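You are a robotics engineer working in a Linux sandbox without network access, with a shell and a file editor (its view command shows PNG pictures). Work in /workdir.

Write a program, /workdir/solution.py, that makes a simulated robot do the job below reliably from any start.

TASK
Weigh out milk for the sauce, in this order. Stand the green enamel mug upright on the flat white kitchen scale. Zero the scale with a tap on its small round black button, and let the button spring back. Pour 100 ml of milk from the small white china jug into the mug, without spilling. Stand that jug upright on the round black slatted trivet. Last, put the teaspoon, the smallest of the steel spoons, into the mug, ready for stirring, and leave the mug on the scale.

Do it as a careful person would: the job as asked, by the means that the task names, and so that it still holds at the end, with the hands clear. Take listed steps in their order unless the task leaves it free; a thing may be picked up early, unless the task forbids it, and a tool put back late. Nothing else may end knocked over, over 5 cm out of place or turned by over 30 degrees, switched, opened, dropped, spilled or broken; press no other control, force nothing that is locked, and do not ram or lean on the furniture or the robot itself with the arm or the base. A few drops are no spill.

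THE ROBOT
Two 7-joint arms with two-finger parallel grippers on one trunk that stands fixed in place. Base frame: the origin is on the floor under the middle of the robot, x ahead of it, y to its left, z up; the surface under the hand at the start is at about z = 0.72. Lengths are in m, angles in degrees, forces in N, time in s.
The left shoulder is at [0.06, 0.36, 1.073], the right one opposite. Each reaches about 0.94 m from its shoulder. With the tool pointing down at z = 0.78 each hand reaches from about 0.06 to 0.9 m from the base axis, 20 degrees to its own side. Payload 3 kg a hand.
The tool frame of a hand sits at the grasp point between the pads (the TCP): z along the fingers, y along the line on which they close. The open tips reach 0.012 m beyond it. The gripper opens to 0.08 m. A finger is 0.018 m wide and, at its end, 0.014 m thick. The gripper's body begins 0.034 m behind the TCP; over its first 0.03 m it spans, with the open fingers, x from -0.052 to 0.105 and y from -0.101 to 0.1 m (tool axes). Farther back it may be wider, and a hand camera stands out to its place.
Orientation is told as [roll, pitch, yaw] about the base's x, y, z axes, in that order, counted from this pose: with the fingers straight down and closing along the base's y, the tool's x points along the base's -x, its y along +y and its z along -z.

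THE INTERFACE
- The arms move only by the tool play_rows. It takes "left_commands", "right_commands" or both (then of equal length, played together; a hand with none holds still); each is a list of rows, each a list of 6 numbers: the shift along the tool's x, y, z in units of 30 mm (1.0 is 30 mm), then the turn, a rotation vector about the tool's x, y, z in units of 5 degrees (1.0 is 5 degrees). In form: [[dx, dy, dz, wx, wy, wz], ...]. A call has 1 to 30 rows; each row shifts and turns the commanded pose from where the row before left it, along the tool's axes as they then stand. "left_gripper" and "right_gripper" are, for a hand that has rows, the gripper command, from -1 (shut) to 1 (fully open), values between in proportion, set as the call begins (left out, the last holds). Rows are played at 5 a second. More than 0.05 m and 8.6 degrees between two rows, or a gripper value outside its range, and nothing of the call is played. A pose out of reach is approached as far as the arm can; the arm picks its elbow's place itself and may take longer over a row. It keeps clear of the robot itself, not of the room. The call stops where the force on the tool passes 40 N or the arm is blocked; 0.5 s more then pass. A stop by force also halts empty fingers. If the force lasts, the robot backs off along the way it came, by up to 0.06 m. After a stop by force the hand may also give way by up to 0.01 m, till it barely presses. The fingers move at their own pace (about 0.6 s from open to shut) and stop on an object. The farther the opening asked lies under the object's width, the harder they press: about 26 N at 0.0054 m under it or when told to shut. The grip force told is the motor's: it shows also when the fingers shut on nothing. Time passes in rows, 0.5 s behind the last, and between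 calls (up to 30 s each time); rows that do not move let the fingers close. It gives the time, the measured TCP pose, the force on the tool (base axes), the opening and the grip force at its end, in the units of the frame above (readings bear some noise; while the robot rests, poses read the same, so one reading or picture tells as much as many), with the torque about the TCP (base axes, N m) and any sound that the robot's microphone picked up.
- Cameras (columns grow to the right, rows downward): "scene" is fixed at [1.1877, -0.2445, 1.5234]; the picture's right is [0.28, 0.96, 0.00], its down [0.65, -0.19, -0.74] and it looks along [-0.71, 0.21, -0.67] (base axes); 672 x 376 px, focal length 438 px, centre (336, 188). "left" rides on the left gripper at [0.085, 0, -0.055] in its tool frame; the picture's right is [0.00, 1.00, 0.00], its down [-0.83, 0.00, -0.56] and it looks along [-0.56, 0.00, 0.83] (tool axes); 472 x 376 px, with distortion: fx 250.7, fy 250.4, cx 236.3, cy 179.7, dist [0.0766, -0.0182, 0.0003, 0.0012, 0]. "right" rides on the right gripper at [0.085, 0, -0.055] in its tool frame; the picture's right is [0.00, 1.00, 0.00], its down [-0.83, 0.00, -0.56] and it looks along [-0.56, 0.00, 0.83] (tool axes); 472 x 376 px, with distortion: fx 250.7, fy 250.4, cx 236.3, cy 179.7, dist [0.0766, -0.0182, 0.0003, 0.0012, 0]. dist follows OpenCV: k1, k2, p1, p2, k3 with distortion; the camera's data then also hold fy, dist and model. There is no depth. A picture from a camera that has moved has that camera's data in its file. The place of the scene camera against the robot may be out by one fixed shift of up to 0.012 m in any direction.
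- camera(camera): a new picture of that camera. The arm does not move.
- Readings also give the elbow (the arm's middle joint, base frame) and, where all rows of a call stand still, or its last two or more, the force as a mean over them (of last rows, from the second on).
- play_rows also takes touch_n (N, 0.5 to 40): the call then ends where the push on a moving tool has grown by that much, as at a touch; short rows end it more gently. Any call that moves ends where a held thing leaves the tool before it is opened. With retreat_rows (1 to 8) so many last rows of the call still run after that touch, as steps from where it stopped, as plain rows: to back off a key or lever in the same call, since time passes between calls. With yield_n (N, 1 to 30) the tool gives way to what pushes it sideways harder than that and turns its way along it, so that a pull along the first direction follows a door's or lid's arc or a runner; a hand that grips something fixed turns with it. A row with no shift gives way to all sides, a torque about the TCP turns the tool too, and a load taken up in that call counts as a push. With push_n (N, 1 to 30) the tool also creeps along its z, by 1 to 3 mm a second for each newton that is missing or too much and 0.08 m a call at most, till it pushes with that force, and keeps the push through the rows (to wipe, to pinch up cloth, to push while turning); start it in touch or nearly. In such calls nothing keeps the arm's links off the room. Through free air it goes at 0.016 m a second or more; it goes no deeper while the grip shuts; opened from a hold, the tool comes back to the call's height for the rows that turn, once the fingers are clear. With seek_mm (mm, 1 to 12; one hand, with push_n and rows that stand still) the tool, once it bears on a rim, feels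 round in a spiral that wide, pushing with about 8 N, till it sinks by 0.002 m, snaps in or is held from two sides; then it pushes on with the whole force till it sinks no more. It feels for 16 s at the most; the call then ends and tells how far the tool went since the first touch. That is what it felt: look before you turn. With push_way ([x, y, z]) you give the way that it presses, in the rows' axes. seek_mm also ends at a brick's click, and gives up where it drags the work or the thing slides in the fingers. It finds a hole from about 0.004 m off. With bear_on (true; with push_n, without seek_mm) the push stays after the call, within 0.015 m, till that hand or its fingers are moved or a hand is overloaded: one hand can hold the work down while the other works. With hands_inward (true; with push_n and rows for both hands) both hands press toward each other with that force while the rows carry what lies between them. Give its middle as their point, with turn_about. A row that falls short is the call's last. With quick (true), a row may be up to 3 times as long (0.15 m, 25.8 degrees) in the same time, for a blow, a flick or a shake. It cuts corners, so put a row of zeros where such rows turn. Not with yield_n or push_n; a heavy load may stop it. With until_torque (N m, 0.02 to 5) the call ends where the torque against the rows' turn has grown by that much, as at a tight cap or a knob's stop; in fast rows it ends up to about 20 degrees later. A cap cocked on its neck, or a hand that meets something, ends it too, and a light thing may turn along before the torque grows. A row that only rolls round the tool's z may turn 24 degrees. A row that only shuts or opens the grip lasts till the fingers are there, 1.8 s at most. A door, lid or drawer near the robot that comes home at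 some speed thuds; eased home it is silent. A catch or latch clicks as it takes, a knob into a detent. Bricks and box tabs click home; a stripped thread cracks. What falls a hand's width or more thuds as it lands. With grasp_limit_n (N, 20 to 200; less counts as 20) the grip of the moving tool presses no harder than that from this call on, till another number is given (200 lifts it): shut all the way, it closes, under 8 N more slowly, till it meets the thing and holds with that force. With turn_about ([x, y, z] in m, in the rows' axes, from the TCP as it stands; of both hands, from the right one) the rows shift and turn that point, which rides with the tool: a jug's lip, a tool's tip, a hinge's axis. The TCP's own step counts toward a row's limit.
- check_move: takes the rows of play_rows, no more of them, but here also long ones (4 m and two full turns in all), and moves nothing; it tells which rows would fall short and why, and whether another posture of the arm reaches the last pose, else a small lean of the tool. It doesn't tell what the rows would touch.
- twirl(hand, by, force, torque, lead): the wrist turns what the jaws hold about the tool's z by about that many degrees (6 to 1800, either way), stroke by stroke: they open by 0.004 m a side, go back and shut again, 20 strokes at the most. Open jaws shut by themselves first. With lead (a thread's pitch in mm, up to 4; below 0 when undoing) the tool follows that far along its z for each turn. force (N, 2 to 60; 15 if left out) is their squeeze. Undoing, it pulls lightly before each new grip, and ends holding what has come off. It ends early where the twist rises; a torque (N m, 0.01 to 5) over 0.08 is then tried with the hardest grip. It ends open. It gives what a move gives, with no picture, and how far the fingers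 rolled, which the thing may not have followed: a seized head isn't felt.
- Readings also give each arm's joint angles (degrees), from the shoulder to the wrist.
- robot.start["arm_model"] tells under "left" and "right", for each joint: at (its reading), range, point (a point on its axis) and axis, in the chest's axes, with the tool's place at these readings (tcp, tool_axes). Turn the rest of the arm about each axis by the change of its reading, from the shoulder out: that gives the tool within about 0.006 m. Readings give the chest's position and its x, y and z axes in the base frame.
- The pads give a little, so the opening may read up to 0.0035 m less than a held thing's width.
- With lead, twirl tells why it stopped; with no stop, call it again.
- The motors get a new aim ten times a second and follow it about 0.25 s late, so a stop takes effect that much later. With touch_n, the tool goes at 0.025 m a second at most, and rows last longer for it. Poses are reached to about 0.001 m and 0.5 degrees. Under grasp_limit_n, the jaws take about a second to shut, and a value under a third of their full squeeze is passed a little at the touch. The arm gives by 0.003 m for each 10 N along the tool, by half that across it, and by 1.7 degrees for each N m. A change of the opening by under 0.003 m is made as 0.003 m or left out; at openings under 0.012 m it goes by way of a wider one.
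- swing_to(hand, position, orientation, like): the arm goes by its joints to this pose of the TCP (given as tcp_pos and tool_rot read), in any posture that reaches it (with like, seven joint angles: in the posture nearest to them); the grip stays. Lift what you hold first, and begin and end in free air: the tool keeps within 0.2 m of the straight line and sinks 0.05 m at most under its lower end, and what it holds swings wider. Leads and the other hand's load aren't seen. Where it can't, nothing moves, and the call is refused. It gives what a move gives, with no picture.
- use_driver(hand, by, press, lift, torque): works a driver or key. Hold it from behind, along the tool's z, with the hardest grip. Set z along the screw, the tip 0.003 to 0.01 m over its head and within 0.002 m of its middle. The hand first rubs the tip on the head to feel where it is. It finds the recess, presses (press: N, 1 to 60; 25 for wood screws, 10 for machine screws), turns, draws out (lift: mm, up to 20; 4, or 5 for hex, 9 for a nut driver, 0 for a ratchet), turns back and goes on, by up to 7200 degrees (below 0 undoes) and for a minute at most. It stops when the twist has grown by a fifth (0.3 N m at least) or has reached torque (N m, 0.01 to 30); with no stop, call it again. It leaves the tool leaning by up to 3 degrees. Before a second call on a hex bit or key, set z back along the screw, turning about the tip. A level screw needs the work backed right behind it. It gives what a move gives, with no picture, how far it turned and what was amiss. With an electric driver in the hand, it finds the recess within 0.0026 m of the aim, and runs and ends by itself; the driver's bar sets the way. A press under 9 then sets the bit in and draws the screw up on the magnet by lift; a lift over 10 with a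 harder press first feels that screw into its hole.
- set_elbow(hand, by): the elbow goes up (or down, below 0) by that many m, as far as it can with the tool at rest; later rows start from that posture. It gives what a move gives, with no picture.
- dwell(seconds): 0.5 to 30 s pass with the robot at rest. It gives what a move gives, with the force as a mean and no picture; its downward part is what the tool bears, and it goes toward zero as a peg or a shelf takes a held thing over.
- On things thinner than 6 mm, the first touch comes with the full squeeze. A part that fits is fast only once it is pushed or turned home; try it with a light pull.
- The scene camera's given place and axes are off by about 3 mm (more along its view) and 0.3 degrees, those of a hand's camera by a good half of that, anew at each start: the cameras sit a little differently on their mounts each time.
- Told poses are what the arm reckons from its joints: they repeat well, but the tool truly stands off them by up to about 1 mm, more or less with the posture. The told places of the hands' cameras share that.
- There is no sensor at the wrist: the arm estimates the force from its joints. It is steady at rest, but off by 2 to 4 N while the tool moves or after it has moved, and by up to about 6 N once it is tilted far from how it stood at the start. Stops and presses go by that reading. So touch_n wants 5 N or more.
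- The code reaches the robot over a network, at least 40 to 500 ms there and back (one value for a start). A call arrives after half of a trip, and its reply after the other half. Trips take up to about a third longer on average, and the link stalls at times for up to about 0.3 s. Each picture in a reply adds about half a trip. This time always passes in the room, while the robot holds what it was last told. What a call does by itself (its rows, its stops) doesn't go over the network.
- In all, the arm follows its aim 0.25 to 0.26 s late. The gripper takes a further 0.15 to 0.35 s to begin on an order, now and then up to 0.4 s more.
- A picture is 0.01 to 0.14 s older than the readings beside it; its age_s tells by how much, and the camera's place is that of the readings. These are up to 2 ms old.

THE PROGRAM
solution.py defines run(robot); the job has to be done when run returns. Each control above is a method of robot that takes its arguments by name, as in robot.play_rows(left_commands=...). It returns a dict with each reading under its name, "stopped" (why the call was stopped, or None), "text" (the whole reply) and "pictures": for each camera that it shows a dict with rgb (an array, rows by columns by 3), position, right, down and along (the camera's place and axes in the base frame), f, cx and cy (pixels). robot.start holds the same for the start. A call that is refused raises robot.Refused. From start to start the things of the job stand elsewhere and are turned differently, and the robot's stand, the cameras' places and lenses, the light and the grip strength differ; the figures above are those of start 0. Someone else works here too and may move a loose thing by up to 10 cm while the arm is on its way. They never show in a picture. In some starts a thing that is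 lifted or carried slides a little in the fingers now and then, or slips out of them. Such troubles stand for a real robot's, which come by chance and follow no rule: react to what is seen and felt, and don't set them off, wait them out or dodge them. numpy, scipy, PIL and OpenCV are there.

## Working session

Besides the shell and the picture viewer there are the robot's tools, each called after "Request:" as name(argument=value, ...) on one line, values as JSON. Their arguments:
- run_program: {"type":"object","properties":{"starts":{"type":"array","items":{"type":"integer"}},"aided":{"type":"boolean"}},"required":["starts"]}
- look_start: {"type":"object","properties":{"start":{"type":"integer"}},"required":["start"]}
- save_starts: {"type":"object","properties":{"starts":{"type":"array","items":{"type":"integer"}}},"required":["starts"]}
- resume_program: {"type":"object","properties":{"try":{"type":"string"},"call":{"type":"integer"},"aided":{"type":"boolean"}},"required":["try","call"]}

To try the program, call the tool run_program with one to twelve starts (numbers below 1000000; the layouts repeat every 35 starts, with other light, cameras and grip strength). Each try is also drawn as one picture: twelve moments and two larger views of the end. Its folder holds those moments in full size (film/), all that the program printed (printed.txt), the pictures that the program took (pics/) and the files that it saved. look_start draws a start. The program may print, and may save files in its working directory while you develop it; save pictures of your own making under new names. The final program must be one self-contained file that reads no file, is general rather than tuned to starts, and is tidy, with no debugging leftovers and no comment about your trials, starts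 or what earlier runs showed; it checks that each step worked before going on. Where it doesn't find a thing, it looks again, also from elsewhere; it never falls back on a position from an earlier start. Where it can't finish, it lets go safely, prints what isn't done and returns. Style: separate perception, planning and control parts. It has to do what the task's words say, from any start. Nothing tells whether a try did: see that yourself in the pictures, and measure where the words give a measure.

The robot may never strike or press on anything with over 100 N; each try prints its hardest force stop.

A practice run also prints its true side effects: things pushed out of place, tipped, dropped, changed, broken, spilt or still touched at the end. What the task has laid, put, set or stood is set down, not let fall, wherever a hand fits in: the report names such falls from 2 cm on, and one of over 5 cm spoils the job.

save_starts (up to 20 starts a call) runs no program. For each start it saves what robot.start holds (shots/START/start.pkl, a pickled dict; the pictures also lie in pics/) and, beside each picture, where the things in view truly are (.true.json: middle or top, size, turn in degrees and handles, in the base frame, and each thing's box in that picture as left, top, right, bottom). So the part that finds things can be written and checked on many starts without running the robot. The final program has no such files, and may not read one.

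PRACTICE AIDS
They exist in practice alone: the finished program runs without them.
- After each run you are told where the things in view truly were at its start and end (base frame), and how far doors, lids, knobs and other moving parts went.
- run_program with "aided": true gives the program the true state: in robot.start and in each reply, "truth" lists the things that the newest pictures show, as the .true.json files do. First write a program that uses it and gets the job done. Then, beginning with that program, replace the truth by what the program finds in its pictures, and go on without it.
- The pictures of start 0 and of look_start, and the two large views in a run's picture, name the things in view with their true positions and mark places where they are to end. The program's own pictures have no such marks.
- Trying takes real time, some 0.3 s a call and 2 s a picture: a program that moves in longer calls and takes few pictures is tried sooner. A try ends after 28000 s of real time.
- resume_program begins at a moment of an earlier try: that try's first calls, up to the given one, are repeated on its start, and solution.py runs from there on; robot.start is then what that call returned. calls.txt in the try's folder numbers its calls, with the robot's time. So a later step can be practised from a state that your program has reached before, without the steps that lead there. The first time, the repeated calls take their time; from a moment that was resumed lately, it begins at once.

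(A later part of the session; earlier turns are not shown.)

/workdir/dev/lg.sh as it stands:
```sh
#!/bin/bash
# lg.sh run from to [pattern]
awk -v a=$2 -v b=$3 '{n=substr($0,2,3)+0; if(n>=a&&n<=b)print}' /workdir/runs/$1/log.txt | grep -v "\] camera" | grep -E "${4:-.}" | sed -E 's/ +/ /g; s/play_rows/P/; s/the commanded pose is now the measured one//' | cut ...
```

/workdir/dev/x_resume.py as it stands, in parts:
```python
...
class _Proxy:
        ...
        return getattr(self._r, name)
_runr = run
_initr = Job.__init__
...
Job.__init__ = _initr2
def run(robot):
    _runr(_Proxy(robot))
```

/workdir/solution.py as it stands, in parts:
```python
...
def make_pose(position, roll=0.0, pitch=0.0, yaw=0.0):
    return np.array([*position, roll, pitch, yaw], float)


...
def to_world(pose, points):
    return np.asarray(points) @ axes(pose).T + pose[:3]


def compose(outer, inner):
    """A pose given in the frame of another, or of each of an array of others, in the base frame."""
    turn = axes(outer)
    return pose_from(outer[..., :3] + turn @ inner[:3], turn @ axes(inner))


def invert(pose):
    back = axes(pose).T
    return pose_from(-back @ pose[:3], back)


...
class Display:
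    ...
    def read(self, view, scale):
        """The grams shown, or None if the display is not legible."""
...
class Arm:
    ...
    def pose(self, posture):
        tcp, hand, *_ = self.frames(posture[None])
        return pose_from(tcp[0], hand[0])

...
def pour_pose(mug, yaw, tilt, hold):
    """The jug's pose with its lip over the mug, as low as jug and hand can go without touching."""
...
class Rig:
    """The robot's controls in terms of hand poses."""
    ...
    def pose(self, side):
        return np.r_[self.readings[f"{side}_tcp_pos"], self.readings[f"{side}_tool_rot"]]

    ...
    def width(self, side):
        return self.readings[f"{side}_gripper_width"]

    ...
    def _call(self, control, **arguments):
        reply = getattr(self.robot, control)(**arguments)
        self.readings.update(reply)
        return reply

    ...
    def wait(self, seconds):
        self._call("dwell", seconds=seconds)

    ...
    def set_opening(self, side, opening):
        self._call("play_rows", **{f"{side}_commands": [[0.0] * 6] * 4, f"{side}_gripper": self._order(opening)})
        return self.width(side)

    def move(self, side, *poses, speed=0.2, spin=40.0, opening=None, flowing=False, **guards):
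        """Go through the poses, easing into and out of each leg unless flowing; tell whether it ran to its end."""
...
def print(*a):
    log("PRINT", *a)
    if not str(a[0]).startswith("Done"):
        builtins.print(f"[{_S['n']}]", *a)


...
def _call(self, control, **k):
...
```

```bash
cd /workdir; cat src/c_plan.py
```

```text
# ======================================================================================
# Planning
# ======================================================================================

TRAVEL_HEIGHT = 1.0  # free moves of an empty hand begin and end this high
HOVER = 0.10  # the height over its aim from which a hand takes a close look
CLUTTER_TOP = TABLE + 0.105  # the arm's links stay above this
# Spheres (x, y, z, radius) that enclose a hand and its wrist.
HAND_SPHERES = np.array(
    [(0, y, z, 0.036) for y in (-0.085, -0.043, 0, 0.043, 0.085) for z in (0.055, 0.092)]
    + [(0.035, 0, 0.062, 0.032), (-0.087, 0, 0.06, 0.028), (-0.05, 0, 0.08, 0.016),
       (0, 0.048, 0.008, 0.024), (0, -0.048, 0.008, 0.024), (0, 0, 0.14, 0.06), (0, 0, 0.215, 0.056)])
LINK_RADII = np.array([0.06, 0.055, 0.055, 0.08, 0.065, 0.065, 0.08, 0.07])
ARM_RADII = np.r_[HAND_SPHERES[:, 3], LINK_RADII]
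WRIST = len(HAND_SPHERES) - 2  # the first of the spheres behind the gripper

Option = namedtuple("Option", "cost path choice")  # a path of hand poses and what it stands for
Plan = namedtuple("Plan", "cost side path joints choice")
# The hand's pose in the thing's frame before and after the fingers shut, and the widths that mean a hold.
Grip = namedtuple("Grip", "cost hand hold opening widths")
Goal = namedtuple("Goal", "cost poses lets_go", defaults=[True])  # the thing's poses from its arrival on


class Arm:
    """Kinematics of one arm, for many postures (rows of joint angles in radians) at once."""

    def __init__(self, model, chest, chest_axes):
        self.rest = np.radians(model["at"])
        self.low, self.high = np.radians(model["range"]).T
        self.points = np.array(model["point"]) @ chest_axes + chest
        self.spins = np.array(model["axis"]) @ chest_axes
        self.spins /= np.linalg.norm(self.spins, axis=1, keepdims=True)
        self.tcp = np.array(model["tcp"]) @ chest_axes + chest
        self.hand_axes = (np.array(model["tool_axes"]) @ chest_axes).T @ TOOL_AXES
        self.cross = np.array([np.cross(np.eye(3), spin) for spin in self.spins])
        self.shoulder = self.points[1]
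        self.outward = np.sign(self.shoulder[1])

    def frames(self, joints):
        """TCP, hand axes, and each joint's point and axis."""
        turn, shift = np.tile(np.eye(3), (len(joints), 1, 1)), np.zeros((len(joints), 3))
        points, spins = np.empty((2, len(joints), 7, 3))
        for i, cross in enumerate(self.cross):
            points[:, i], spins[:, i] = turn @ self.points[i] + shift, turn @ self.spins[i]
            angle = (joints[:, i] - self.rest[i])[:, None, None]
            turn = turn @ (np.eye(3) + np.sin(angle) * cross + (1 - np.cos(angle)) * (cross @ cross))
            shift = points[:, i] - turn @ self.points[i]
        return turn @ self.tcp + shift, turn @ self.hand_axes, points, spins

    def pose(self, posture):
        tcp, hand, *_ = self.frames(posture[None])
        return pose_from(tcp[0], hand[0])

    def solve(self, joints, poses, rounds, damping):
        """Move each posture toward its pose by the least joint motion; also give the error left."""
        target = axes(poses)
        for _ in range(rounds):
            tcp, hand, points, spins = self.frames(joints)
            twist = Rotation.from_matrix(target @ hand.transpose(0, 2, 1)).as_rotvec()
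            error = np.hstack([poses[:, :3] - tcp, 0.3 * twist])
            jacobian = np.concatenate([np.cross(spins, tcp[:, None] - points), 0.3 * spins], 2)
            gram = jacobian.transpose(0, 2, 1) @ jacobian + damping ** 2 * np.eye(6)
            step = (jacobian @ np.linalg.solve(gram, error[..., None]))[..., 0]
            step *= 0.4 / np.maximum(np.abs(step).max(1, keepdims=True), 0.4)
            joints = np.clip(joints + step, self.low, self.high)
        return joints, np.abs(error).max(1)

    def postures(self, poses):
        """Distinct postures that reach the poses, and the index of the pose that each reaches."""
        seeds = np.radians([(-swivel * 0.8, 20, swivel, 110, forearm, 40, wrist) for swivel, forearm, wrist
                            in product((0, -35, 35, -75, 75), (0, -110, 110), (-140, -45, 50))])
        owner = np.repeat(np.arange(len(poses)), len(seeds))
        joints = np.tile(seeds, (len(poses), 1))
        joints[:, 0] += self.spins[0, 2] * np.radians(bearing((poses[owner, :3] - self.shoulder).T))
        joints, error = self.solve(joints, poses[owner], 20, 0.02)
        joints, owner = joints[error < 1e-3], owner[error < 1e-3]
        keep = np.unique(np.c_[owner, np.round(joints[:, ::2] / 0.5)], axis=0, return_index=True)[1]
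        return joints[keep], owner[keep]

    def spheres(self, joints):
        """Centres of the spheres that enclose hand and arm, in the order of ARM_RADII."""
        tcp, hand, points, spins = self.frames(joints)
        elbow, wrist, across = points[:, 3], points[:, 4], 0.07 * spins[:, 5]
        links = [wrist, wrist + across, wrist - across]
        links += [wrist + share * (elbow - wrist) for share in (0.25, 0.5, 0.75, 1)]
        links.append((elbow + self.shoulder) / 2)
        return np.hstack([tcp[:, None] + HAND_SPHERES[:, :3] @ hand.transpose(0, 2, 1), np.stack(links, 1)])

    def entry(self, pose):
        """Where a path to the pose begins: high above it, at an easy distance from the shoulder."""
        distance = flat_distance(pose, self.shoulder)
        outward = (np.clip(distance, 0.38, 0.74) - distance) * heading(bearing(pose[:3] - self.shoulder))
        return at_height(pose, max(pose[2], TRAVEL_HEIGHT)) + np.r_[outward, 0, 0, 0]

    def stretch(self, poses):
        """Least distance from the shoulder to the wrist with the hand at these poses."""
        up = axes(poses)[..., 2]
        gap = self.shoulder - poses[..., :3] - 0.207 * up
        along = (gap * up).sum(-1)
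        return np.hypot(along, np.linalg.norm(gap - along[..., None] * up, axis=-1) - 0.088)

    def strain(self, joints, others):
        """Cost of postures: joint limits, a straight elbow, and nearness to room and other arm."""
        def excess(value, free, span):
            return np.maximum(0, (value - free) / span) ** 2

        centres = self.spheres(joints)
        links, elbow = centres[:, -len(LINK_RADII):], centres[:, -2]
        slack = np.degrees(np.minimum(joints - self.low, self.high - joints).min(1))
        gap = (np.linalg.norm(centres[:, 4::2, None] - others, axis=3)
               - ARM_RADII[4::2, None] - ARM_RADII).min((1, 2))
        beside = centres[:, WRIST:] - self.shoulder * [1, -1, 1]
        beside[..., 2] = np.maximum(beside[..., 2], 0)
        pillar_gap = (np.linalg.norm(beside, axis=2) - ARM_RADII[WRIST:]).min(1)  # to the other arm's base axis
        side = elbow[:, 1] * self.outward
        return (excess(-slack, -18, 5) + excess(-np.degrees(joints[:, 3]), -55, 8)
                + excess(-(links[..., 2] - LINK_RADII).min(1), -CLUTTER_TOP - 0.02, 0.007)
                + excess(-gap, -0.04, 0.012) + excess(-pillar_gap, -0.18, 0.013) + excess(side, 0.52, 0.035)
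                + excess(-side - np.maximum(elbow[:, 0], 0), -0.26, 0.03)
                + 0.3 * excess(np.abs(side - abs(self.shoulder[1])), 0, 0.2)
                + excess(-elbow[:, 2], -self.shoulder[2] - 0.06, 0.04))


def leg_steps(paths, step=0.05, turn=12.0):
    change = np.abs(np.diff(paths, axis=-2))
    steps = np.maximum(np.linalg.norm(change[..., :3], axis=-1) / step, change[..., 3:].max(-1) / turn)
    return np.maximum(1, np.ceil(steps.reshape(-1, steps.shape[-1]).max(0))).astype(int)


class Planner:
    """Chooses grips, paths and postures for the two arms."""

    MAX_STRETCH = 0.7155
    MAX_STRAIN = 9.0

    def __init__(self, start):
        chest, chest_axes = np.array(start["chest position"]), np.array(start["chest axes"])
        self.arms = {side: Arm(start["arm_model"][side], chest, chest_axes) for side in SIDES}
        self.shoulders = [arm.shoulder for arm in self.arms.values()]
        self.failures = []  # plans that came to nothing; others like them cost more
        self.parks = {side: self.rank(side, [Option(0, np.array([self.park_pose(side)] * 2), None)],
                                      np.full((len(ARM_RADII), 3), 9.0))[0] for side in SIDES}

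    def park_pose(self, side):
        outward = self.arms[side].outward
        return make_pose((0.36, 0.45 * outward, 1.13), roll=-20 * outward, pitch=14)

    def parked_other(self, side):
        other = other_side(side)
        return self.arms[other].spheres(self.parks[other].joints[:1])[0]

    def rank(self, side, options, others=None, joints=None, limit=40):
        """The options that the arm can follow, best first, each with its postures on the way.

        With joints the paths go on from that posture; otherwise the first posture is chosen too.
        """
        arm = self.arms[side]
        others = self.parked_other(side) if others is None else others
        if not options:
            return []
        paths = np.array([option.path for option in options])
        stretch = arm.stretch(paths[:, 1:]).max(1)
        costs = np.array([option.cost for option in options], float)
        for aim in (failure.path[1] for failure in self.failures if failure.side == side):
            apart = np.linalg.norm(paths[:, 1, :3] - aim[:3], axis=1) / 0.03
            costs += 4 * np.exp(-apart ** 2 - (angle_between(aim, paths[:, 1]) / 30) ** 2)
        order = np.argsort(costs + 150 * np.maximum(0, stretch - 0.70))
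        order = order[stretch[order] < self.MAX_STRETCH]
        for first in range(0, min(len(order), 8 * limit), limit):
            batch = order[first:first + limit]
            if joints is None:
                start, owner = arm.postures(paths[batch, 0])
            else:
                start, owner = np.tile(joints, (len(batch), 1)), np.arange(len(batch))
            owner, strain, tracks = self._follow(arm, start, batch[owner], paths, others, joints is None)
            plans = {}
            totals = costs[owner] + strain
            for i in np.argsort(totals):
                _, path, choice = options[owner[i]]
                plans.setdefault(owner[i], Plan(totals[i], side, path, tracks[i], choice))
            if plans:
                return list(plans.values())
        return []

    def _follow(self, arm, joints, owner, paths, others, free_start):
        """Track the paths as the robot does and keep the postures that get through."""
        if not len(owner):
            return owner, np.zeros(0), None
        worst = arm.strain(joints, others)
        allowed = np.full(len(owner), self.MAX_STRAIN) if free_start else np.maximum(self.MAX_STRAIN, worst + 2)
        tracks = joints[:, None]
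        for leg, steps in enumerate(leg_steps(paths[np.unique(owner)])):
            for share in np.arange(1, steps + 1) / steps:
                poses = paths[owner, leg] * (1 - share) + paths[owner, leg + 1] * share
                joints, error = arm.solve(joints, poses, 3, 0.005)
                worst = np.maximum(worst, arm.strain(joints, others))
                keep = (error < 0.002) & (worst < allowed)
                joints, owner, worst, allowed, tracks = (a[keep] for a in (joints, owner, worst, allowed, tracks))
                if not len(owner):
                    return owner, worst, None
            tracks = np.hstack([tracks, joints[:, None]])
        return owner, worst, tracks

    def swings(self, side, start, end, others):
        """The postures through which an arm gets to the end, directly or by a detour; none if it cannot."""
        arm = self.arms[side]
        if self._can_swing(arm, [start, end], others):
            return [end]
        shifts = [(0, 0, 0.12), (0.1, 0, 0.2), (0, 0.2 * arm.outward, 0)]
        for share, shift in product((0.5, 0.7, 0.3), shifts):
            between = start + share * (end - start)
            between = arm.solve(between[None], arm.pose(between)[None] + np.r_[shift, 0, 0, 0], 8, 0.02)[0][0]
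            if self._can_swing(arm, [start, between, end], others):
                return [between, end]
        return []

    @staticmethod
    def _can_swing(arm, postures, others):
        """Whether the straight ways between the postures stay high and clear of the other arm."""
        centres = arm.spheres(np.vstack([np.linspace(a, b, 15) for a, b in zip(postures, postures[1:])]))
        gaps = np.linalg.norm(centres[:, :, None] - others, axis=3) - ARM_RADII[:, None] - ARM_RADII
        lowest = (centres[..., 2] - ARM_RADII).min(1)
        return (gaps.min() > 0.01 and lowest.min() > min(CLUTTER_TOP + 0.08, lowest[[0, -1]].min() - 0.01)
                and (np.abs(centres[..., 1]) + ARM_RADII).max() < 0.76)

    def _carries(self, side, kind, hand, hold, goals, relief):
        """Options for carrying a thing to a goal, and for rising from there if it is let go."""
        thing = compose(hand, invert(hold))
        for goal in goals:
            ending, goal_cost = list(compose(np.array(goal.poses), hold)), goal.cost
            if goal.lets_go:
                goal_cost += crowding(relief, ending[-1])
                ending.append(self.arms[side].entry(ending[-1]))
            for cost, way in carrying_ways(kind, thing, goal.poses[0], relief):
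                yield Option(goal_cost + cost, [*compose(way, hold), *ending], goal)

    def hauls(self, kind, thing, grips, goals, relief):
        """Plans, for either arm, for taking a thing from where it lies to one of the goals."""
        plans, grasps = [], [compose(thing, grip.hand) for grip in grips]
        for side, arm in self.arms.items():
            approaches = [Option(grip.cost, np.array([arm.entry(grasp), raised(grasp, HOVER), grasp]), grip)
                          for grip, grasp in zip(grips, grasps)]
            options = []
            for approach in self.rank(side, approaches, limit=80)[:12 if kind == "mug" else 5]:
                grip = approach.choice
                carries = self._carries(side, kind, approach.path[-1], grip.hold, goals(side, grip.hold), relief)
                options += [Option(grip.cost + cost, unwrapped([*approach.path, *path]), grip)
                            for cost, path, _ in carries]
            plans += self.rank(side, options)
        return sorted(plans, key=lambda plan: plan.cost)

    def stopovers(self, onward, thing, relief):
        """Goals on the bare table from which the onward plans exist, each at the cost of those."""
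        def remoteness(spot):
            return flat_distance(spot, thing) + 3 * max(flat_distance(spot, arm.shoulder) for arm in self.arms.values())

        spots, goals = [], []
        for spot in sorted(relief.free_spots(0.085), key=remoteness):
            if len(spots) < 4 and len(goals) < 8 and all(flat_distance(spot, other) > 0.1 for other in spots):
                spots.append(spot)
                for yaw in range(0, 360, 60):
                    goals += [standing_goal(spot, yaw, plan.cost) for plan in onward(make_pose(spot, yaw=yaw))[:1]]
        return goals

    def deliver(self, side, kind, hand, hold, joints, goals, relief):
        """Plans for taking a thing that is in the hand to one of the goals."""
        options = [option._replace(path=unwrapped([hand, *option.path]))
                   for option in self._carries(side, kind, hand, hold, goals, relief)]
        return self.rank(side, options, joints=joints)

    def look(self, side, target, turns, distance, best_slant):
        """Plans for a view of the target from above."""
        toward = bearing(target - self.arms[side].shoulder)
        options = []
        for turn, slant in product(turns, (10, 25, 40, 52)):
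            pose = view_pose(target, toward + turn, slant, distance)
            pose = at_height(pose, max(pose[2], CLUTTER_TOP + 0.075))
            cost = abs(turn) / 80 + abs(slant - best_slant) / 30
            options.append(Option(cost, np.array([self.arms[side].entry(pose), pose]), None))
        return self.rank(side, options)

    def watch(self, pour, scale, mug):
        """Plans for the other hand to see the display, unhidden, and the mug all through a pour."""
        side, pourer = other_side(pour.side), self.arms[pour.side]
        tracks = pourer.spheres(pour.joints[-len(POUR_TILTS) - 1:])
        blockers = np.vstack([tracks.reshape(-1, 3), to_world(mug, [(0, 0, 0.02), (0, 0, 0.06), (0.055, 0, 0.045)])])
        radii = np.r_[np.tile(ARM_RADII, len(tracks)), 0.047, 0.049, 0.027]
        display = to_world(scale, SCALE_DISPLAY)
        corners = to_world(scale, SCALE_DISPLAY + np.array(list(product((-1, 1), (-1, 1), (0,)))) * [*DISPLAY_HALF, 0])
        options = []
        for around, slant, distance in product(range(0, 360, 15), (20, 30, 40, 50, 58), (0.17, 0.21, 0.25, 0.30)):
            back = heading(around) * np.sin(np.radians(slant)) + UP * np.cos(np.radians(slant))
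            rays = (display + distance * back - corners)[:, None]
            offsets = blockers - corners[:, None]
            nearest = np.clip((offsets * rays).sum(2) / (rays ** 2).sum(2), 0, 1)[..., None] * rays
            view_gap = (np.linalg.norm(offsets - nearest, axis=2) - radii).min()
            if view_gap < 0.004:
                continue
            for spin, aside in product(range(0, 360, 45), (0, 20)):
                pose = view_pose(display, around + 180, slant, distance, spin, aside)
                mug_cut = out_of_picture(pose, mug[:3] + 0.02 * UP)
                centres = to_world(pose, HAND_SPHERES[:, :3])
                gap = (np.linalg.norm(centres[:, None] - blockers, axis=2) - radii - HAND_SPHERES[:, 3:]).min()
                lowest = (centres[:, 2] - HAND_SPHERES[:, 3]).min()
                if gap > 0.03 and lowest > CLUTTER_TOP and tilt_of(pose) < 72 and mug_cut < 0.25:
                    away = pose + np.r_[0.07 * heading(bearing(pose[:3] - mug[:3])) + 0.07 * UP, 0, 0, 0]
                    cost = (12 * distance / np.cos(np.radians(slant)) + 40 * max(0, 0.06 - gap)
                            + 60 * max(0, 0.015 - view_gap) + tilt_of(pose) / 60 + 4 * mug_cut)
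                    options.append(Option(cost, np.array([self.arms[side].entry(away), away, pose]), None))
        arm = self.arms[side]
        return [plan for plan in self.rank(side, options, tracks[0])
                if (np.linalg.norm(arm.spheres(plan.joints[-1:])[0][:, None] - blockers, axis=2)
                    - radii - ARM_RADII[:, None]).min() > 0.02]

    def tap(self, side, scale, relief):
        """Plans for pressing the scale's button with the shut fingertips."""
        button = to_world(scale, SCALE_BUTTON)
        toward = bearing(button - self.arms[side].shoulder)
        options = []
        for yaw, pitch, roll in product(range(-180, 180, 10), (-14, 0, 14, 28), (-18, -11, 0, 11, 18)):
            pose = make_pose((0, 0, 0), roll, pitch, yaw)
            tip = np.array([0.006 * np.sign(pitch), -0.008 * np.sign(roll), -FINGER_REACH])
            pose[:3] = button - axes(pose) @ tip
            gap = relief.gap(to_world(raised(pose, -0.003), HAND_BODY))
            cost = (abs(wrap(yaw - toward)) / 120 + abs(pitch) / 20 + abs(roll) / 20
                    + 150 * max(0, 0.012 - gap) + 400 * max(0, -gap))
            options.append(Option(cost, np.array([self.arms[side].entry(pose), pose]), None))
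        return self.rank(side, options)


def other_side(side):
    return SIDES[1 - SIDES.index(side)]


def view_pose(target, yaw, slant, distance, spin=0, aside=0):
    """Hand pose whose camera sees the target along a line slanted from the vertical toward yaw.

    The camera is spun about that line, and tipped so that the target shows aside of the fingers.
    """
    line = axes(make_pose((0, 0, 0), pitch=-slant, yaw=yaw))
    hand = line @ axes(make_pose((0, 0, 0), pitch=CAMERA_SLANT - aside, yaw=spin))
    return pose_from(target + distance * line[:, 2] - hand @ CAMERA_PLACE, hand)


def out_of_picture(pose, point):
    """How far, in focal lengths, a point lies outside the middle of the picture that a hand takes."""
    down, right, back = to_world(invert(compose(pose, make_pose(CAMERA_PLACE, pitch=-CAMERA_SLANT))), point)
    return max(0, down / back - 0.5, -down / back - 0.35, abs(right / back) - 0.65)


def carrying_ways(kind, thing, arrival, relief):
    """Costs and poses of the ways that keep a thing just clear of what it passes, turning it either way round."""
    shortest = wrap(arrival[5] - thing[5])
    for turn in (shortest, shortest - 360 * np.sign(shortest)):
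        if abs(turn) < 335:
            turning = np.linspace(thing, at_yaw(arrival, thing[5] + turn), Relief.ROUTE_LEGS + 1)
            lowest = (axes(turning)[:, 2] @ SOLIDS[kind].T).min(1, keepdims=True)
            for cost, points in relief.routes(kind, tuple(thing[:3]), tuple(arrival[:3])):
                yield cost + abs(turn) / 150, np.c_[points - lowest * UP, turning[:, 3:]]


def crowding(relief, hand, opening=None):
    """Cost of a hand pose for coming near the things around it; the fingers count if their opening is given."""
    points = to_world(hand, HAND_BODY if opening is None else np.vstack([HAND_BODY, finger_points(opening)]))
    gap = relief.gap(np.maximum(points, (-1, -1, TABLE + 0.008)))
    return 100 * max(0, 0.008 - gap) + 400 * max(0, -gap)


def mug_grips(mug, relief):
    """Pinches of the mug's wall from above, away from the handle."""
    grips = []
    for around, quarter, pitch in product(range(60, 301, 30), (-90, 90), (0, -20, 20, -33, 33, -42, 42)):
        depth = np.interp(abs(pitch), (20, 42), (0.016, 0.006))
        hand = make_pose((MUG_WALL - 0.001) * heading(around) + (MUG_HEIGHT - depth) * UP, 0, pitch, around + quarter)
        cost = (pitch / 17) ** 2 + crowding(relief, compose(mug, hand), 0.04)
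        grips.append(Grip(cost, hand, hand, 0.04, (0.0015, 0.009)))
    return grips


def jug_grips(jug, relief, pitches=(0,), facings=(0,)):
    """The neck from above, so that the jug hangs under the grip; for a pour, with the camera over the handle."""
    hands = [make_pose((0, 0, 0.0865), 0, pitch, facing) for pitch, facing in product(pitches, facings)]
    return [Grip(abs(hand[4]) / 12 + hand[5] / 180, hand, hand, FULL_OPENING, (0.057, 0.0625)) for hand in hands]


def spoon_grips(spoon, relief, places=(-0.022, -0.032), leans=(10, 20, 30, 40), skews=(0,)):
    """Pinches across the spoon where it stands off the table, with both fingertips reaching below it.

    The hand leans toward the handle's end, and never so that its camera looks along the table.
    A pinch that is askew to the handle turns the spoon into line as it shuts.
    """
    grips = []
    for x, lean, facing, roll, skew in product(places, leans, (0, 180), (0, -8, 8, -15, 15), skews):
        half, height = (np.interp(x, SPOON_PROFILE[:, 0], column) for column in SPOON_PROFILE.T[1:])
        pitch, opening = lean if facing else -lean, 0.022 + 2 * half + 0.018 * abs(np.tan(np.radians(skew)))
        if pitch >= -10 and height > 0.0025 + opening * abs(np.sin(np.radians(roll))):
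            pinch = make_pose((-FINGER_REACH * np.sin(np.radians(lean)), 0, 0), roll, pitch, facing)
            pinch[2] = 0.001 - to_world(pinch, finger_points(opening))[:, 2].min()
            hand, hold = (compose(make_pose((x, 0, 0), yaw=yaw), pinch) for yaw in (skew, 0))
            cost = (abs(pitch - 25) / 30 + abs(roll) / 6 + 3 * bool(skew) + 12 * half * abs(skew)
                    + 40 * abs(x - places[0]) + crowding(relief, compose(spoon, hand), opening))
            grips.append(Grip(cost, hand, hold, opening, (0.0005, 2 * half + 0.006)))
    return grips


# The grips that will do for moving a thing from one place to another.
ANY_GRIPS = {"mug": mug_grips, "jug": partial(jug_grips, pitches=(0, -18, 18), facings=(0, 180)),
             "spoon": partial(spoon_grips, places=(-0.01, -0.032, 0.012, 0.046), leans=range(-30, 31, 10),
                              skews=(0, -20, 20, -40, 40, -55, 55))}


def standing_goal(position, yaw, cost=0.0):
    return Goal(cost, [make_pose(position + 0.025 * UP, yaw=yaw), make_pose(position, yaw=yaw)])


def mug_goals(scale, shoulders):
    """On the pan within reach of a pour, with the handle away from the button and from the jug's side."""
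    place = to_world(scale, SCALE_PAN - [0.008, 0, 0])
    shoulder = min(shoulders, key=lambda point: flat_distance(point, place))
    place += np.clip(flat_distance(shoulder, place) - 0.79, 0, 0.022) * heading(bearing(shoulder - place))
    return [standing_goal(place, scale[5] + turn, abs(turn - 120) / 60) for turn in (105, 120, 135)]


def trivet_goals(trivet, shoulder):
    """In the trivet's middle, or a little toward where the arm reaches more easily."""
    aside = 0.028 * np.sign(0.55 - flat_distance(trivet, shoulder)) * heading(bearing(trivet[:3] - shoulder))
    return [standing_goal(trivet[:3] + TRIVET_HEIGHT * UP + share * aside, yaw, 2 * share)
            for yaw, share in product(range(0, 360, 30), (0, 1))]


POUR_TILTS = (22, 30, 38, 46, 56, 66, 76)
MAX_TILT = 82


def pour_pose(mug, yaw, tilt, hold):
    """The jug's pose with its lip over the mug, as low as jug and hand can go without touching."""
    pose = make_pose((0, 0, 0), pitch=tilt, yaw=yaw)
    lip = mug[:3] - np.interp(tilt, (22, 40), (0.002, 0.017)) * heading(yaw)
    pose[:3] = lip - axes(pose) @ JUG_LIP
    points = to_world(pose, np.vstack([SOLIDS["jug"], to_world(hold, np.vstack([HAND_BODY, finger_points(0.06)]))]))
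    outside = np.maximum(0, flat_distance(points.T, mug) - MUG_RIM - 0.005)
    return raised(pose, (mug[2] + MUG_HEIGHT + 0.011 - 2 * outside - points[:, 2]).max())


def pour_goals(mug, hold, shoulder):
    """Pours in the direction of the shoulder, which keeps the wrist within reach."""
    home = bearing(shoulder - mug[:3])
    goals = []
    for aside in range(-60, 61, 12):
        yaw = home + aside
        if abs(wrap(yaw + 180 - mug[5])) > 45:
            inward = np.clip(flat_distance(mug, shoulder) - 0.77, 0, 0.1) * heading(home)
            ready = make_pose(mug[:3] + inward + (MUG_HEIGHT + 0.022) * UP, yaw=yaw)
            goals.append(Goal((aside / 40) ** 2, [ready] + [pour_pose(mug, yaw, t, hold) for t in POUR_TILTS], False))
    return goals


SPOON_RELEASE = 0.018  # the opening that lets the spoon go in the mug's mouth


def spoon_goals(mug, hold, clearing):
    """Bowl down at the mug's bottom, handle slanting up over the opposite side of the rim.

    The spoon gets its slant over the clearing, from where it goes level to above the mug's mouth.
    """
    goals = []
    hand = to_world(hold, np.vstack([HAND_BODY, finger_points(SPOON_RELEASE)]))
    for slope in (56, 62, 68, 74):
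        pose = make_pose((0, 0, 0), pitch=slope)
        points = to_world(pose, SOLIDS["spoon"])
        sunk = points[points[:, 2] < points[:, 2].min() + MUG_HEIGHT]
        room = np.sqrt((MUG_WALL - 0.007) ** 2 - sunk[:, 1] ** 2)
        pose[:3] = (room - sunk[:, 0]).min(), 0, MUG_FLOOR + 0.002 - points[:, 2].min()
        height = clearing[2] - points[:, 2].min()
        around = to_world(pose, hand)
        gap = np.hypot(np.hypot(around[:, 0], around[:, 1]) - MUG_WALL, np.maximum(0, around[:, 2] - MUG_HEIGHT)).min()
        if gap > 0.0105:
            inside = (slope - 56) / 20 + 200 * max(0, 0.016 - gap)
            for yaw in range(0, 360, 20):
                rest = compose(make_pose(mug[:3], yaw=yaw), pose)
                ready, above = (at_height(make_pose(place, pitch=slope, yaw=yaw), height)
                                for place in (clearing + 0.04 * heading(yaw), rest[:3] - 0.022 * heading(yaw)))
                goals.append(Goal(inside, [ready, above, rest]))
    return sorted(goals, key=lambda goal: goal.cost)[:36]
```

```bash
cd /workdir; W=260 dev/lg.sh 032_start1002 100 175 | cut -c1-260; cat dev/truthlib.py | head -60
```

```text
[100 213.8] P right 7 {} -> [0.3398, -0.0372, 0.841, 0.0, 0.0, -42.2] w 0.0608 g 20.3 F [1.6, -1.3, -4.0] q [34, 8, 14, 151, -5, 21, 95] 
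[101 213.8] HOLD jug 0.98 [-0.0017 -0. 0.0862 -0. -0.1237 0. ] err [ 0.9 -0.5 -0.2] [ 0. 0.1 -0.2] tilt 0
[102 219.8] P right 19 {} -> [0.4553, 0.1027, 0.8564, 0.3, -0.2, 76.0] w 0.0608 g 19.8 F [0.1, -0.1, -3.0] q [20, 32, 30, 114, -23, 41, -12] 
[103 224.2] P right 19 {} -> [0.6362, 0.0937, 0.9232, -0.2, 0.1, -166.3] w 0.0608 g 20.1 F [-0.2, -0.5, -3.6] q [7, 52, 45, 77, -37, 66, -138] 
[104 224.2] HOLD jug 0.66 [-0.0017 -0. 0.0862 -0. -0.1237 -0. ] err [-0.4 0.1 -1.3] [-0.2 1.2 -0.3] tilt 1
[105 228.2] swing_to left 0 {} -> [0.4505, 0.342, 0.9995, 0.2, 54.3, 105.2] w 0.0801 g 0.1 F [1.4, 0.6, -0.6] q [-15, -16, -3, 154, 62, 65, 48] 
[105 228.2] PLAN left 5.6 of 30 [-17. -17. -1. 154. 62. 66. 47.]
[106 231.2] P left 12 {'left_gripper': 1.0} -> [0.4922, 0.2871, 0.8668, 0.1, 54.2, 105.0] w 0.0801 g 0.1 F [3.4, 0.6, -1.6] q [-8, 10, 2, 147, 82, 54, 29] 
[107 231.2] INPLACE mug True [0.6 0.25 0.56] err [-2.1 1. 0. ] [ 0. 0. -5.] tilt 0
[107 231.2] READ 0
[108 234.6] P right 12 {} -> [0.6792, 0.1047, 0.9137, 0.0, 22.0, -166.0] w 0.0608 g 20.3 F [1.6, -0.6, -4.0] q [8, 49, 39, 84, -55, 44, -125] 
[109 234.6] HOLD jug 0.72 [-0.0017 -0. 0.0862 -0. -0.1237 0. ] err [-1.3 -0.4 -0.9] [0. 0.1 0. ] tilt 22
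[110 234.6] INPLACE mug True [0.64 0.25 0.56] err [-2.1 1. 0. ] [ 0. 0. -5.] tilt 0
[110 234.6] READ 0
[111 236.7] P right 3 {} -> [0.6807, 0.105, 0.9081, 0.1, 24.7, -166.0] w 0.0608 g 20.3 F [1.7, -0.9, -4.0] q [9, 49, 37, 85, -58, 40, -122] 
[112 236.7] HOLD jug 0.73 [-0.0017 -0. 0.0862 -0. -0.1237 -0. ] err [-1.8 -1.1 -1.1] [ 0.1 -0.2 0. ] tilt 25
[113 236.7] INPLACE mug True [0.63 0.25 0.56] err [-2.1 1. 0. ] [ 0. 0. -5.] tilt 0
[113 236.7] READ 0
[114 238.6] P right 3 {} -> [0.6835, 0.1056, 0.9015, 0.2, 27.8, -166.0] w 0.0608 g 19.7 F [0.7, 0.6, -4.3] q [10, 49, 34, 86, -62, 37, -118] 
[115 238.6] HOLD jug 0.82 [-0.0017 -0. 0.0862 0. -0.1237 -0. ] err [-1.5 -0.2 -1.1] [ 0.2 -0.1 0. ] tilt 28
[116 238.6] INPLACE mug True [0.63 0.25 0.55] err [-2.1 1. 0. ] [ 0. 0. -5.] tilt 0
[116 238.6] READ 0
[117 240.6] P right 3 {} -> [0.6859, 0.1058, 0.8937, 0.2, 31.0, -166.0] w 0.0608 g 20.4 F [3.7, -0.7, -3.6] q [12, 49, 32, 87, -66, 33, -114] 
[118 240.6] HOLD jug 0.69 [-0.0017 -0. 0.0862 -0. -0.1237 0. ] err [-0.7 -0.7 -1.1] [0.2 0.1 0. ] tilt 31
[119 240.6] INPLACE mug True [0.64 0.25 0.55] err [-2.1 1. 0. ] [ 0. 0. -5.] tilt 0
[119 240.6] READ 0
[120 242.7] P right 3 {} -> [0.6873, 0.1067, 0.8874, 0.2, 33.6, -166.0] w 0.0608 g 20.1 F [2.0, -1.4, -3.9] q [13, 49, 29, 87, -70, 31, -109] 
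[121 242.7] HOLD jug 0.72 [-0.0017 -0. 0.0862 -0. -0.1237 0. ] err [-1.7 -0.6 -1. ] [ 0.2 -0.3 0. ] tilt 34
[122 242.7] INPLACE mug True [0.62 0.25 0.55] err [-2.1 1. 0. ] [ 0. 0. -5.] tilt 0
[122 242.7] READ 0
[123 244.7] P right 3 {} -> [0.6888, 0.1072, 0.8798, 0.3, 36.8, -165.6] w 0.0608 g 20.1 F [2.8, -0.7, -5.0] q [15, 49, 26, 87, -76, 28, -104] 
[124 244.7] HOLD jug 0.75 [-0.0017 -0. 0.0862 -0. -0.1237 0. ] err [-0.9 -0.9 -0.7] [ 0.3 -0.1 -0.6] tilt 37
[125 244.7] INPLACE mug True [0.63 0.26 0.55] err [-2.1 1. 0. ] [ 0. 0. -5.] tilt 0
[125 244.7] READ 0
[126 246.7] P right 3 {} -> [0.6909, 0.1078, 0.8708, 0.2, 39.7, -165.8] w 0.0608 g 19.6 F [3.9, -0.9, -3.5] q [17, 50, 23, 86, -81, 26, -97] 
[127 246.7] HOLD jug 0.77 [-0.0017 -0. 0.0862 -0. -0.1237 0. ] err [-0.9 -1.1 -0.9] [ 0.2 -0.2 -0.8] tilt 40
[128 246.7] INPLACE mug True [0.65 0.26 0.54] err [-2.1 1. 0. ] [ 0. 0. -5.] tilt 0
[128 246.7] READ 0
[129 248.7] P right 3 {} -> [0.6898, 0.1073, 0.8681, 0.2, 43.0, -165.9] w 0.0608 g 19.6 F [3.9, -1.2, -4.1] q [19, 49, 20, 87, -88, 24, -90] 
[130 248.7] HOLD jug 0.79 [-0.0017 -0. 0.0862 0. -0.1237 0. ] err [-0.8 -0.5 -0.5] [ 0.2 0.1 -0.9] tilt 43
[131 248.7] INPLACE mug True [0.62 0.27 0.54] err [-2.1 1. 0. ] [ 0. 0. -5.] tilt 0
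[131 248.7] READ 0
[132 250.7] P right 3 {} -> [0.689, 0.1069, 0.8668, 0.3, 45.7, -165.7] w 0.0608 g 20.2 F [4.8, -1.6, -6.2] q [21, 49, 18, 87, -94, 23, -83] 
[133 250.7] HOLD jug 0.79 [-0.0017 -0. 0.0862 0. -0.1237 0. ] err [-1.2 -0.7 -1.2] [ 0.3 -0.2 -0.7] tilt 46
[134 250.7] INPLACE mug True [0.62 0.26 0.54] err [-2.1 1. 0. ] [ 0. 0. -5.] tilt 0
[134 250.7] READ 0
[135 252.6] P right 3 {} -> [0.688, 0.107, 0.8658, 0.3, 48.8, -165.7] w 0.0608 g 20.0 F [2.3, -2.7, -3.4] q [22, 48, 16, 87, -101, 23, -75] 
[136 252.6] HOLD jug 0.85 [-0.0017 -0. 0.0862 0. -0.1237 0. ] err [-0.4 -0.5 -1.1] [ 0.3 -0.1 -0.7] tilt 49
[137 252.6] INPLACE mug True [0.65 0.26 0.51] err [-2.1 1. 0. ] [ 0. 0. -5.] tilt 0
[137 252.6] READ 5
[138 254.5] P right 3 {} -> [0.6867, 0.107, 0.8636, 0.4, 52.0, -165.7] w 0.0608 g 20.0 F [4.1, -0.9, -4.8] q [24, 48, 15, 87, -108, 24, -67] 
[139 254.5] HOLD jug 0.88 [-0.0017 -0. 0.0862 -0. -0.1237 0. ] err [-0.9 -1.5 -1.1] [ 0.4 0.1 -0.7] tilt 52
[140 254.5] INPLACE mug True [0.69 0.3 0.47] err [-2.1 1. 0. ] [ 0. 0. -5.] tilt 0
[140 254.5] READ 17
[141 256.6] P right 3 {} -> [0.6851, 0.1059, 0.8622, 0.2, 54.9, -165.8] w 0.0608 g 20.4 F [3.5, -2.4, -2.4] q [24, 48, 15, 88, -115, 25, -60] 
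[142 256.6] HOLD jug 0.89 [-0.0017 -0. 0.0862 -0. -0.1237 0. ] err [-1.2 -1.3 -1.6] [ 0.2 0. -0.8] tilt 55
[143 256.6] INPLACE mug True [0.69 0.32 0.44] err [-2.1 1. 0. ] [ 0. 0. -5.] tilt 0
[143 256.6] READ 30
[144 258.5] P right 3 {} -> [0.684, 0.106, 0.8626, 0.2, 57.8, -165.9] w 0.0608 g 19.7 F [4.7, -2.2, -3.1] q [25, 48, 14, 89, -121, 27, -54] 
[145 258.5] HOLD jug 0.87 [-0.0017 -0. 0.0862 -0. -0.1237 0. ] err [-1. -1.3 -1.3] [ 0.2 -0.1 -0.9] tilt 58
[146 258.5] INPLACE mug True [0.68 0.3 0.41] err [-2.1 1. 0. ] [ 0. 0. -5.] tilt 0
[146 258.5] READ 43
[147 260.5] P right 3 {} -> [0.6828, 0.1059, 0.8623, 0.2, 60.7, -165.9] w 0.0608 g 20.2 F [4.8, -1.7, -4.8] q [26, 47, 14, 90, -126, 30, -49] 
[148 260.5] HOLD jug 0.86 [-0.0017 -0. 0.0862 -0. -0.1237 0. ] err [-1. -1.4 -1.7] [ 0.2 -0.2 -0.9] tilt 61
[149 260.5] INPLACE mug True [0.67 0.33 0.36] err [-2.1 1. 0. ] [ 0. 0. -5.] tilt 0
[149 260.5] READ 58
[150 262.4] P right 3 {} -> [0.681, 0.1057, 0.8626, 0.2, 63.7, -165.9] w 0.0608 g 20.2 F [3.8, -1.1, -4.8] q [26, 47, 14, 91, -130, 33, -45] 
[151 262.4] HOLD jug 0.88 [-0.0017 -0. 0.0862 -0. -0.1237 0. ] err [-0. -0.4 -0.7] [ 0.2 0.8 -0.9] tilt 63
[152 262.4] INPLACE mug True [0.62 0.42 0.24] err [-2.1 1. 0. ] [ 0. 0. -5.] tilt 0
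[152 262.4] READ 74
[153 264.2] P right 2 {} -> [0.6805, 0.1054, 0.8627, 0.3, 65.4, -165.8] w 0.0608 g 20.3 F [5.3, 0.1, -3.8] q [27, 47, 14, 92, -132, 35, -42] 
[154 264.2] HOLD jug 0.87 [-0.0017 -0. 0.0862 -0. -0.1237 0. ] err [-0.7 -0.8 -0.6] [ 0.3 0.5 -0.8] tilt 65
[155 264.2] INPLACE mug True [0.66 0.46 0.2 ] err [-2.1 1. 0. ] [ 0. 0. -5.] tilt 0
[155 264.2] READ 86
[156 266.0] P right 2 {} -> [0.6797, 0.1052, 0.8623, 0.4, 65.9, -165.6] w 0.0608 g 19.9 F [4.5, -0.6, -4.8] q [27, 47, 14, 92, -133, 35, -42] 
[157 266.0] HOLD jug 0.88 [-0.0017 -0. 0.0862 -0. -0.1237 0. ] err [-0.8 -1. -1. ] [ 0.4 0. -0.6] tilt 66
[158 266.0] INPLACE mug True [0.68 0.48 0.19] err [-2.1 1. 0. ] [ 0. 0. -5.] tilt 0
[158 266.0] READ 94
[159 267.7] P right 2 {} -> [0.68, 0.1052, 0.8627, 0.4, 65.9, -165.6] w 0.0608 g 20.3 F [4.5, -0.5, -4.7] q [27, 46, 14, 92, -133, 35, -42] 
[160 267.7] HOLD jug 0.86 [-0.0017 -0. 0.0862 -0. -0.1237 0. ] err [-0.5 -1. -0.6] [ 0.4 0. -0.6] tilt 66
[161 267.7] INPLACE mug True [0.67 0.48 0.19] err [-2.1 1. 0. ] [ 0. 0. -5.] tilt 0
[161 267.7] READ 97
[162 269.5] P right 2 {} -> [0.68, 0.1052, 0.8628, 0.5, 66.2, -165.6] w 0.0608 g 20.2 F [4.0, -0.6, -4.2] q [27, 46, 14, 92, -134, 36, -41] 
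[163 269.5] HOLD jug 0.85 [-0.0017 -0. 0.0862 0. -0.1237 0. ] err [-0.3 -1.1 -1.1] [ 0.5 0.3 -0.6] tilt 66
[164 269.5] INPLACE mug True [0.67 0.46 0.18] err [-2.1 1. 0. ] [ 0. 0. -5.] tilt 0
[164 269.5] READ 99
[165 271.2] P right 2 {} -> [0.68, 0.1049, 0.8627, 0.5, 66.5, -165.6] w 0.0608 g 20.1 F [3.5, -0.7, -4.2] q [27, 46, 14, 92, -134, 36, -41] 
[166 271.2] HOLD jug 0.85 [-0.0017 -0. 0.0862 -0. -0.1237 0. ] err [-0.1 -1.3 -0.8] [ 0.5 0.6 -0.6] tilt 66
[167 271.2] INPLACE mug True [0.67 0.46 0.19] err [-2.1 1. 0. ] [ 0. 0. -5.] tilt 0
[167 271.2] READ 101
[168 273.4] P right 4 {} -> [0.6845, 0.1063, 0.8632, -0.4, 56.6, -166.0] w 0.0608 g 20.0 F [3.6, -1.3, -3.3] q [25, 48, 14, 88, -118, 26, -56] 
[169 273.4] HOLD jug 0.89 [-0.0017 -0. 0.0862 -0. -0.1237 0. ] err [-0.3 -0.1 -1.1] [-0.4 0.7 -1. ] tilt 56
[170 275.8] dwell right 0 {'seconds': 1.5} -> [0.6844, 0.1063, 0.8632, -0.3, 56.6, -166.0] w 0.0608 g 20.0 F [3.8, -1.3, -3.6] q [25, 48, 14, 88, -119, 26, -56] 
[171 275.8] INPLACE mug True [0.71 0.34 0.42] err [-2.1 1. 0. ] [ 0. 0. -5.] tilt 0
[171 275.8] READ 102
[172 278.6] P right 9 {} -> [0.6788, 0.1041, 0.9138, -0.2, 22.0, -166.1] w 0.0608 g 20.1 F [2.3, -0.5, -2.5] q [10, 48, 36, 85, -52, 42, -126] 
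[173 278.6] HOLD jug 0.69 [-0.0017 -0. 0.0862 -0. -0.1237 0. ] err [-1.8 -0.8 -0.8] [-0.2 0.1 -0.1] tilt 22
[174 281.3] P right 8 {} -> [0.6363, 0.0938, 0.926, -0.1, 0.1, -165.9] w 0.0608 g 19.7 F [1.1, -2.5, -3.0] q [8, 51, 44, 77, -36, 66, -139] 
[175 281.3] HOLD jug 0.63 [-0.0017 -0. 0.0862 -0. -0.1237 0. ] err [-1.1 -0.2 0.8] [-0.1 0.2 0.1] tilt 0

TRUE_NAMES = {"mug": "enamel mug", "jug": "milk jug", "spoon": "teaspoon", "scale": "kitchen scale", "trivet": "trivet"}


CLUSTER = {"kitchen scale": (-0.018, 0, 0.17, 0.22, -90, 0.738), "ladle": (0.017, 0.255, 0.309, 0.082, 180, 0.807),
           "groundnut bowl": (-0.068, -0.195, 0.15, 0.148, 180, 0.788), "mortar": (0.082, -0.22, 0.13, 0.127, 180, 0.81),
           "serving spoon": (0.017, 0.155, 0.268, 0.057, 180, 0.742), "salt dish": (0.042, -0.365, 0.09, 0.088, 180, 0.766),
           "pestle": (0.132, -0.015, 0.15, 0.04, 90, 0.759), "utensil crock": (0.257, 0.125, 0.11, 0.11, 0, 0.88),
           "bowl of boiled managu": (0.0, -0.55, 0.2, 0.2, 0, 0.8)}


def completed(T):
    T = dict(T)
    pan = T["kitchen scale pan"]["top"]
    for name, (dx, dy, a, b, yaw, top) in CLUSTER.items():
        T.setdefault(name, {"centre": [pan[0] + dx, pan[1] + dy, 0], "size": [a, b], "yaw": yaw, "foot_top_z": [TABLE, top]})
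    return T


def true_pose(T, kind):
    t = T.get(TRUE_NAMES[kind])
    if t is None:
        return None
    yaw = t["yaw"]
    if kind == "trivet":
        c = t.get("centre", t.get("top"))
        return make_pose((c[0], c[1], TABLE))
    c, foot = np.array(t["centre"], float), t["foot_top_z"][0]
    if kind == "mug":
        c = c - 0.016 * heading(yaw)
    if kind == "jug":
        c, yaw = c - 0.0175 * heading(yaw), yaw + 180
    if kind == "scale":
        yaw += 90
    return make_pose((c[0], c[1], foot), yaw=wrap(yaw))


def true_relief(T):
    relief = Relief(np.full(Relief.SHAPE, TABLE), np.zeros(Relief.SHAPE, bool))
    P = relief.places
    for name, t in T.items():
        if "foot_top_z" not in t or name in ("enamel mug", "milk jug", "teaspoon") or t["foot_top_z"][0] > 0.76:
            continue
        local = (P - [*t["centre"][:2], 0]) @ axes(make_pose((0, 0, 0), yaw=t["yaw"]))
        a, b = t["size"][0] / 2, t["size"][1] / 2
        top = t["foot_top_z"][1]
        if abs(a - b) < 0.006:
            inside = np.hypot(local[..., 0], local[..., 1]) < a
        else:
            inside = (np.abs(local[..., 0]) < a) & (np.abs(local[..., 1]) < b)
        if name == "ladle":
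            inside &= (local[..., 0] > a - 0.08) | (np.abs(local[..., 1]) < 0.012)
        relief.heights[inside] = np.maximum(relief.heights[inside], top)
    pan = T["kitchen scale"]["centre"]
    relief.clear[:] = (relief.heights <= TABLE) & (P[..., 0] > pan[0] - 0.42) & (P[..., 1] < pan[1] + 0.52)
    return relief


def view_of(pic, state, side):
    hand = np.r_[state[side + "_tcp_pos"], state[side + "_tool_rot"]]
```

```bash
cd /workdir; python - <<'E'
src=open('dev/x_resume.py').read()
head=src[:src.index('_runr = run')]
body='''
def run(robot):
    r = _Proxy(robot)
    rig = Rig(r)
    mug, hold, yaw = make_pose((0.638, 0.095, 0.738)), make_pose((0, 0, 0.0865)), -166.0
    def report(tag):
        rep = rig._call("camera", camera="right")
        T = {t["name"]: t for t in rep.get("truth") or [] if "centre" in t}
        t = T.get("milk jug", {})
        hand = rig.pose("right")
        print(tag, "hand pitch", hand[4], "true tilt", t.get("tilt"), "centre in hand", to_world(invert(hand), np.array(t.get("centre", [0,0,0]))).round(4), "w", rig.width("right"), "g", rig.readings["right_grasp_force"])
    report("start")
    for opening in (0.058, 0.0595):
        rig.set_opening("right", opening)
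        report(f"open {opening}")
    for tilt in (43, 46, 49, 52, 55, 58, 61):
        rig.move("right", compose(pour_pose(mug, yaw, tilt, hold), hold), speed=0.06, spin=12)
        report(f"tilt {tilt}")
    rig.wait(4)
    report("wait")
'''
open('dev/x_margin.py','w').write(head+body)
E
cat src/*.py dev/x_margin.py > solution.py; python -c "import ast;ast.parse(open('solution.py').read())"
```

```text
(no output)
```

Request:
resume_program(try="032_start1002", call=128, aided=true)

```text
start 1002: the program ran to its end; ended at 264 s after 23 calls; force stops 0; side effects: milk jug tipped; milk jug is still touched; picture: runs/033_start1002/film.png
truly, at the start (base frame, m): enamel mug middle [0.304, 0.15, 0.76], turned 22.0 degrees; kitchen scale pan top [0.643, 0.095, 0.738], turned -90.0 degrees; kitchen scale tare button middle [0.539, 0.04, 0.739], slid to -0.0 (shut 0.0, open 0.002); milk jug middle [0.323, -0.026, 0.77], turned 129.0 degrees; trivet top [0.366, -0.469, 0.738], turned 174.0 degrees; teaspoon middle [0.385, 0.398, 0.727], turned 130.0 degrees; ladle middle [0.66, 0.35, 0.764], turned 180.0 degrees; mortar middle [0.725, -0.125, 0.765], turned 180.0 degrees; serving spoon middle [0.66, 0.25, 0.731], turned 180.0 degrees; groundnut bowl middle [0.575, -0.1, 0.754], turned 180.0 degrees; salt dish middle [0.685, -0.27, 0.743], turned 180.0 degrees; kitchen scale middle [0.625, 0.095, 0.729], turned -90.0 degrees; pestle middle [0.775, 0.08, 0.739], turned -85.0 degrees
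truly, at the end (base frame, m): enamel mug middle [0.63, 0.108, 0.778], turned 119.0 degrees; kitchen scale pan top [0.643, 0.095, 0.738], turned -90.0 degrees; kitchen scale tare button middle [0.539, 0.04, 0.739], slid to -0.0 (shut 0.0, open 0.002); milk jug middle [0.724, 0.116, 0.862], turned 15.0 degrees; trivet top [0.366, -0.469, 0.738], turned 174.0 degrees; teaspoon middle [0.385, 0.398, 0.727], turned 130.0 degrees; kitchen scale middle [0.625, 0.095, 0.729], turned -90.0 degrees; pestle middle [0.775, 0.08, 0.739], turned -85.0 degrees; ladle middle [0.66, 0.35, 0.764], turned 180.0 degrees; serving spoon middle [0.66, 0.25, 0.731], turned 180.0 degrees; mortar middle [0.725, -0.125, 0.765], turned 180.0 degrees; utensil crock middle [0.9, 0.22, 0.8], turned 180.0 degrees; groundnut bowl middle [0.575, -0.1, 0.754], turned 180.0 degrees; dial middle [1.03, 0.18, 0.768], turned to 0.0 degrees (shut 0.0, open 355.0); kitchen timer middle [1.03, 0.18, 0.737], turned -90.0 degrees; salt dish middle [0.685, -0.27, 0.743], turned 180.0 degrees
truly, parts that move: kitchen scale tare button slides from 0 (shut) to 2 (open) mm: -0 at the start, -0 to -0 on the way, -0 at the end; dial turns from 0 (shut) to 355 (open) degrees: 0 at the start, 0 to 0 on the way, 0 at the end
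start hand pitch 39.7 true tilt 40 centre in hand [-0.0174 -0.0001 -0.036 ] w 0.0608 g 20.4
open 0.058 hand pitch 39.7 true tilt 40 centre in hand [-0.0173 -0.0001 -0.0361] w 0.0608 g 20.5
open 0.0595 hand pitch 39.7 true tilt 40 centre in hand [-0.0173 -0.0001 -0.0361] w 0.0608 g 19.5
tilt 43 hand pitch 43.1 true tilt 43 centre in hand [-0.0172 -0.0002 -0.0362] w 0.0608 g 20.1
tilt 46 hand pitch 46.2 true tilt 46 centre in hand [-0.0176  0.0001 -0.0368] w 0.0608 g 20.1
tilt 49 hand pitch 49.1 true tilt 49 centre in hand [-0.0171 -0.0003 -0.0364] w 0.0608 g 19.4
tilt 52 hand pitch 52.2 true tilt 52 centre in hand [-0.0181 -0.0001 -0.036 ] w 0.0608 g 20.1
tilt 55 hand pitch 55.2 true tilt 55 centre in hand [-0.0175  0.0002 -0.0356] w 0.0608 g 20.0
tilt 58 hand pitch 58.2 true tilt 58 centre in hand [-0.0175  0.     -0.0362] w 0.0608 g 19.3
tilt 61 hand pitch 61.2 true tilt 61 centre in hand [-0.0171 -0.     -0.0371] w 0.0608 g 19.7
wait hand pitch 61.2 true tilt 61 centre in hand [-0.0179 -0.0001 -0.0367] w 0.0608 g 19.7
```

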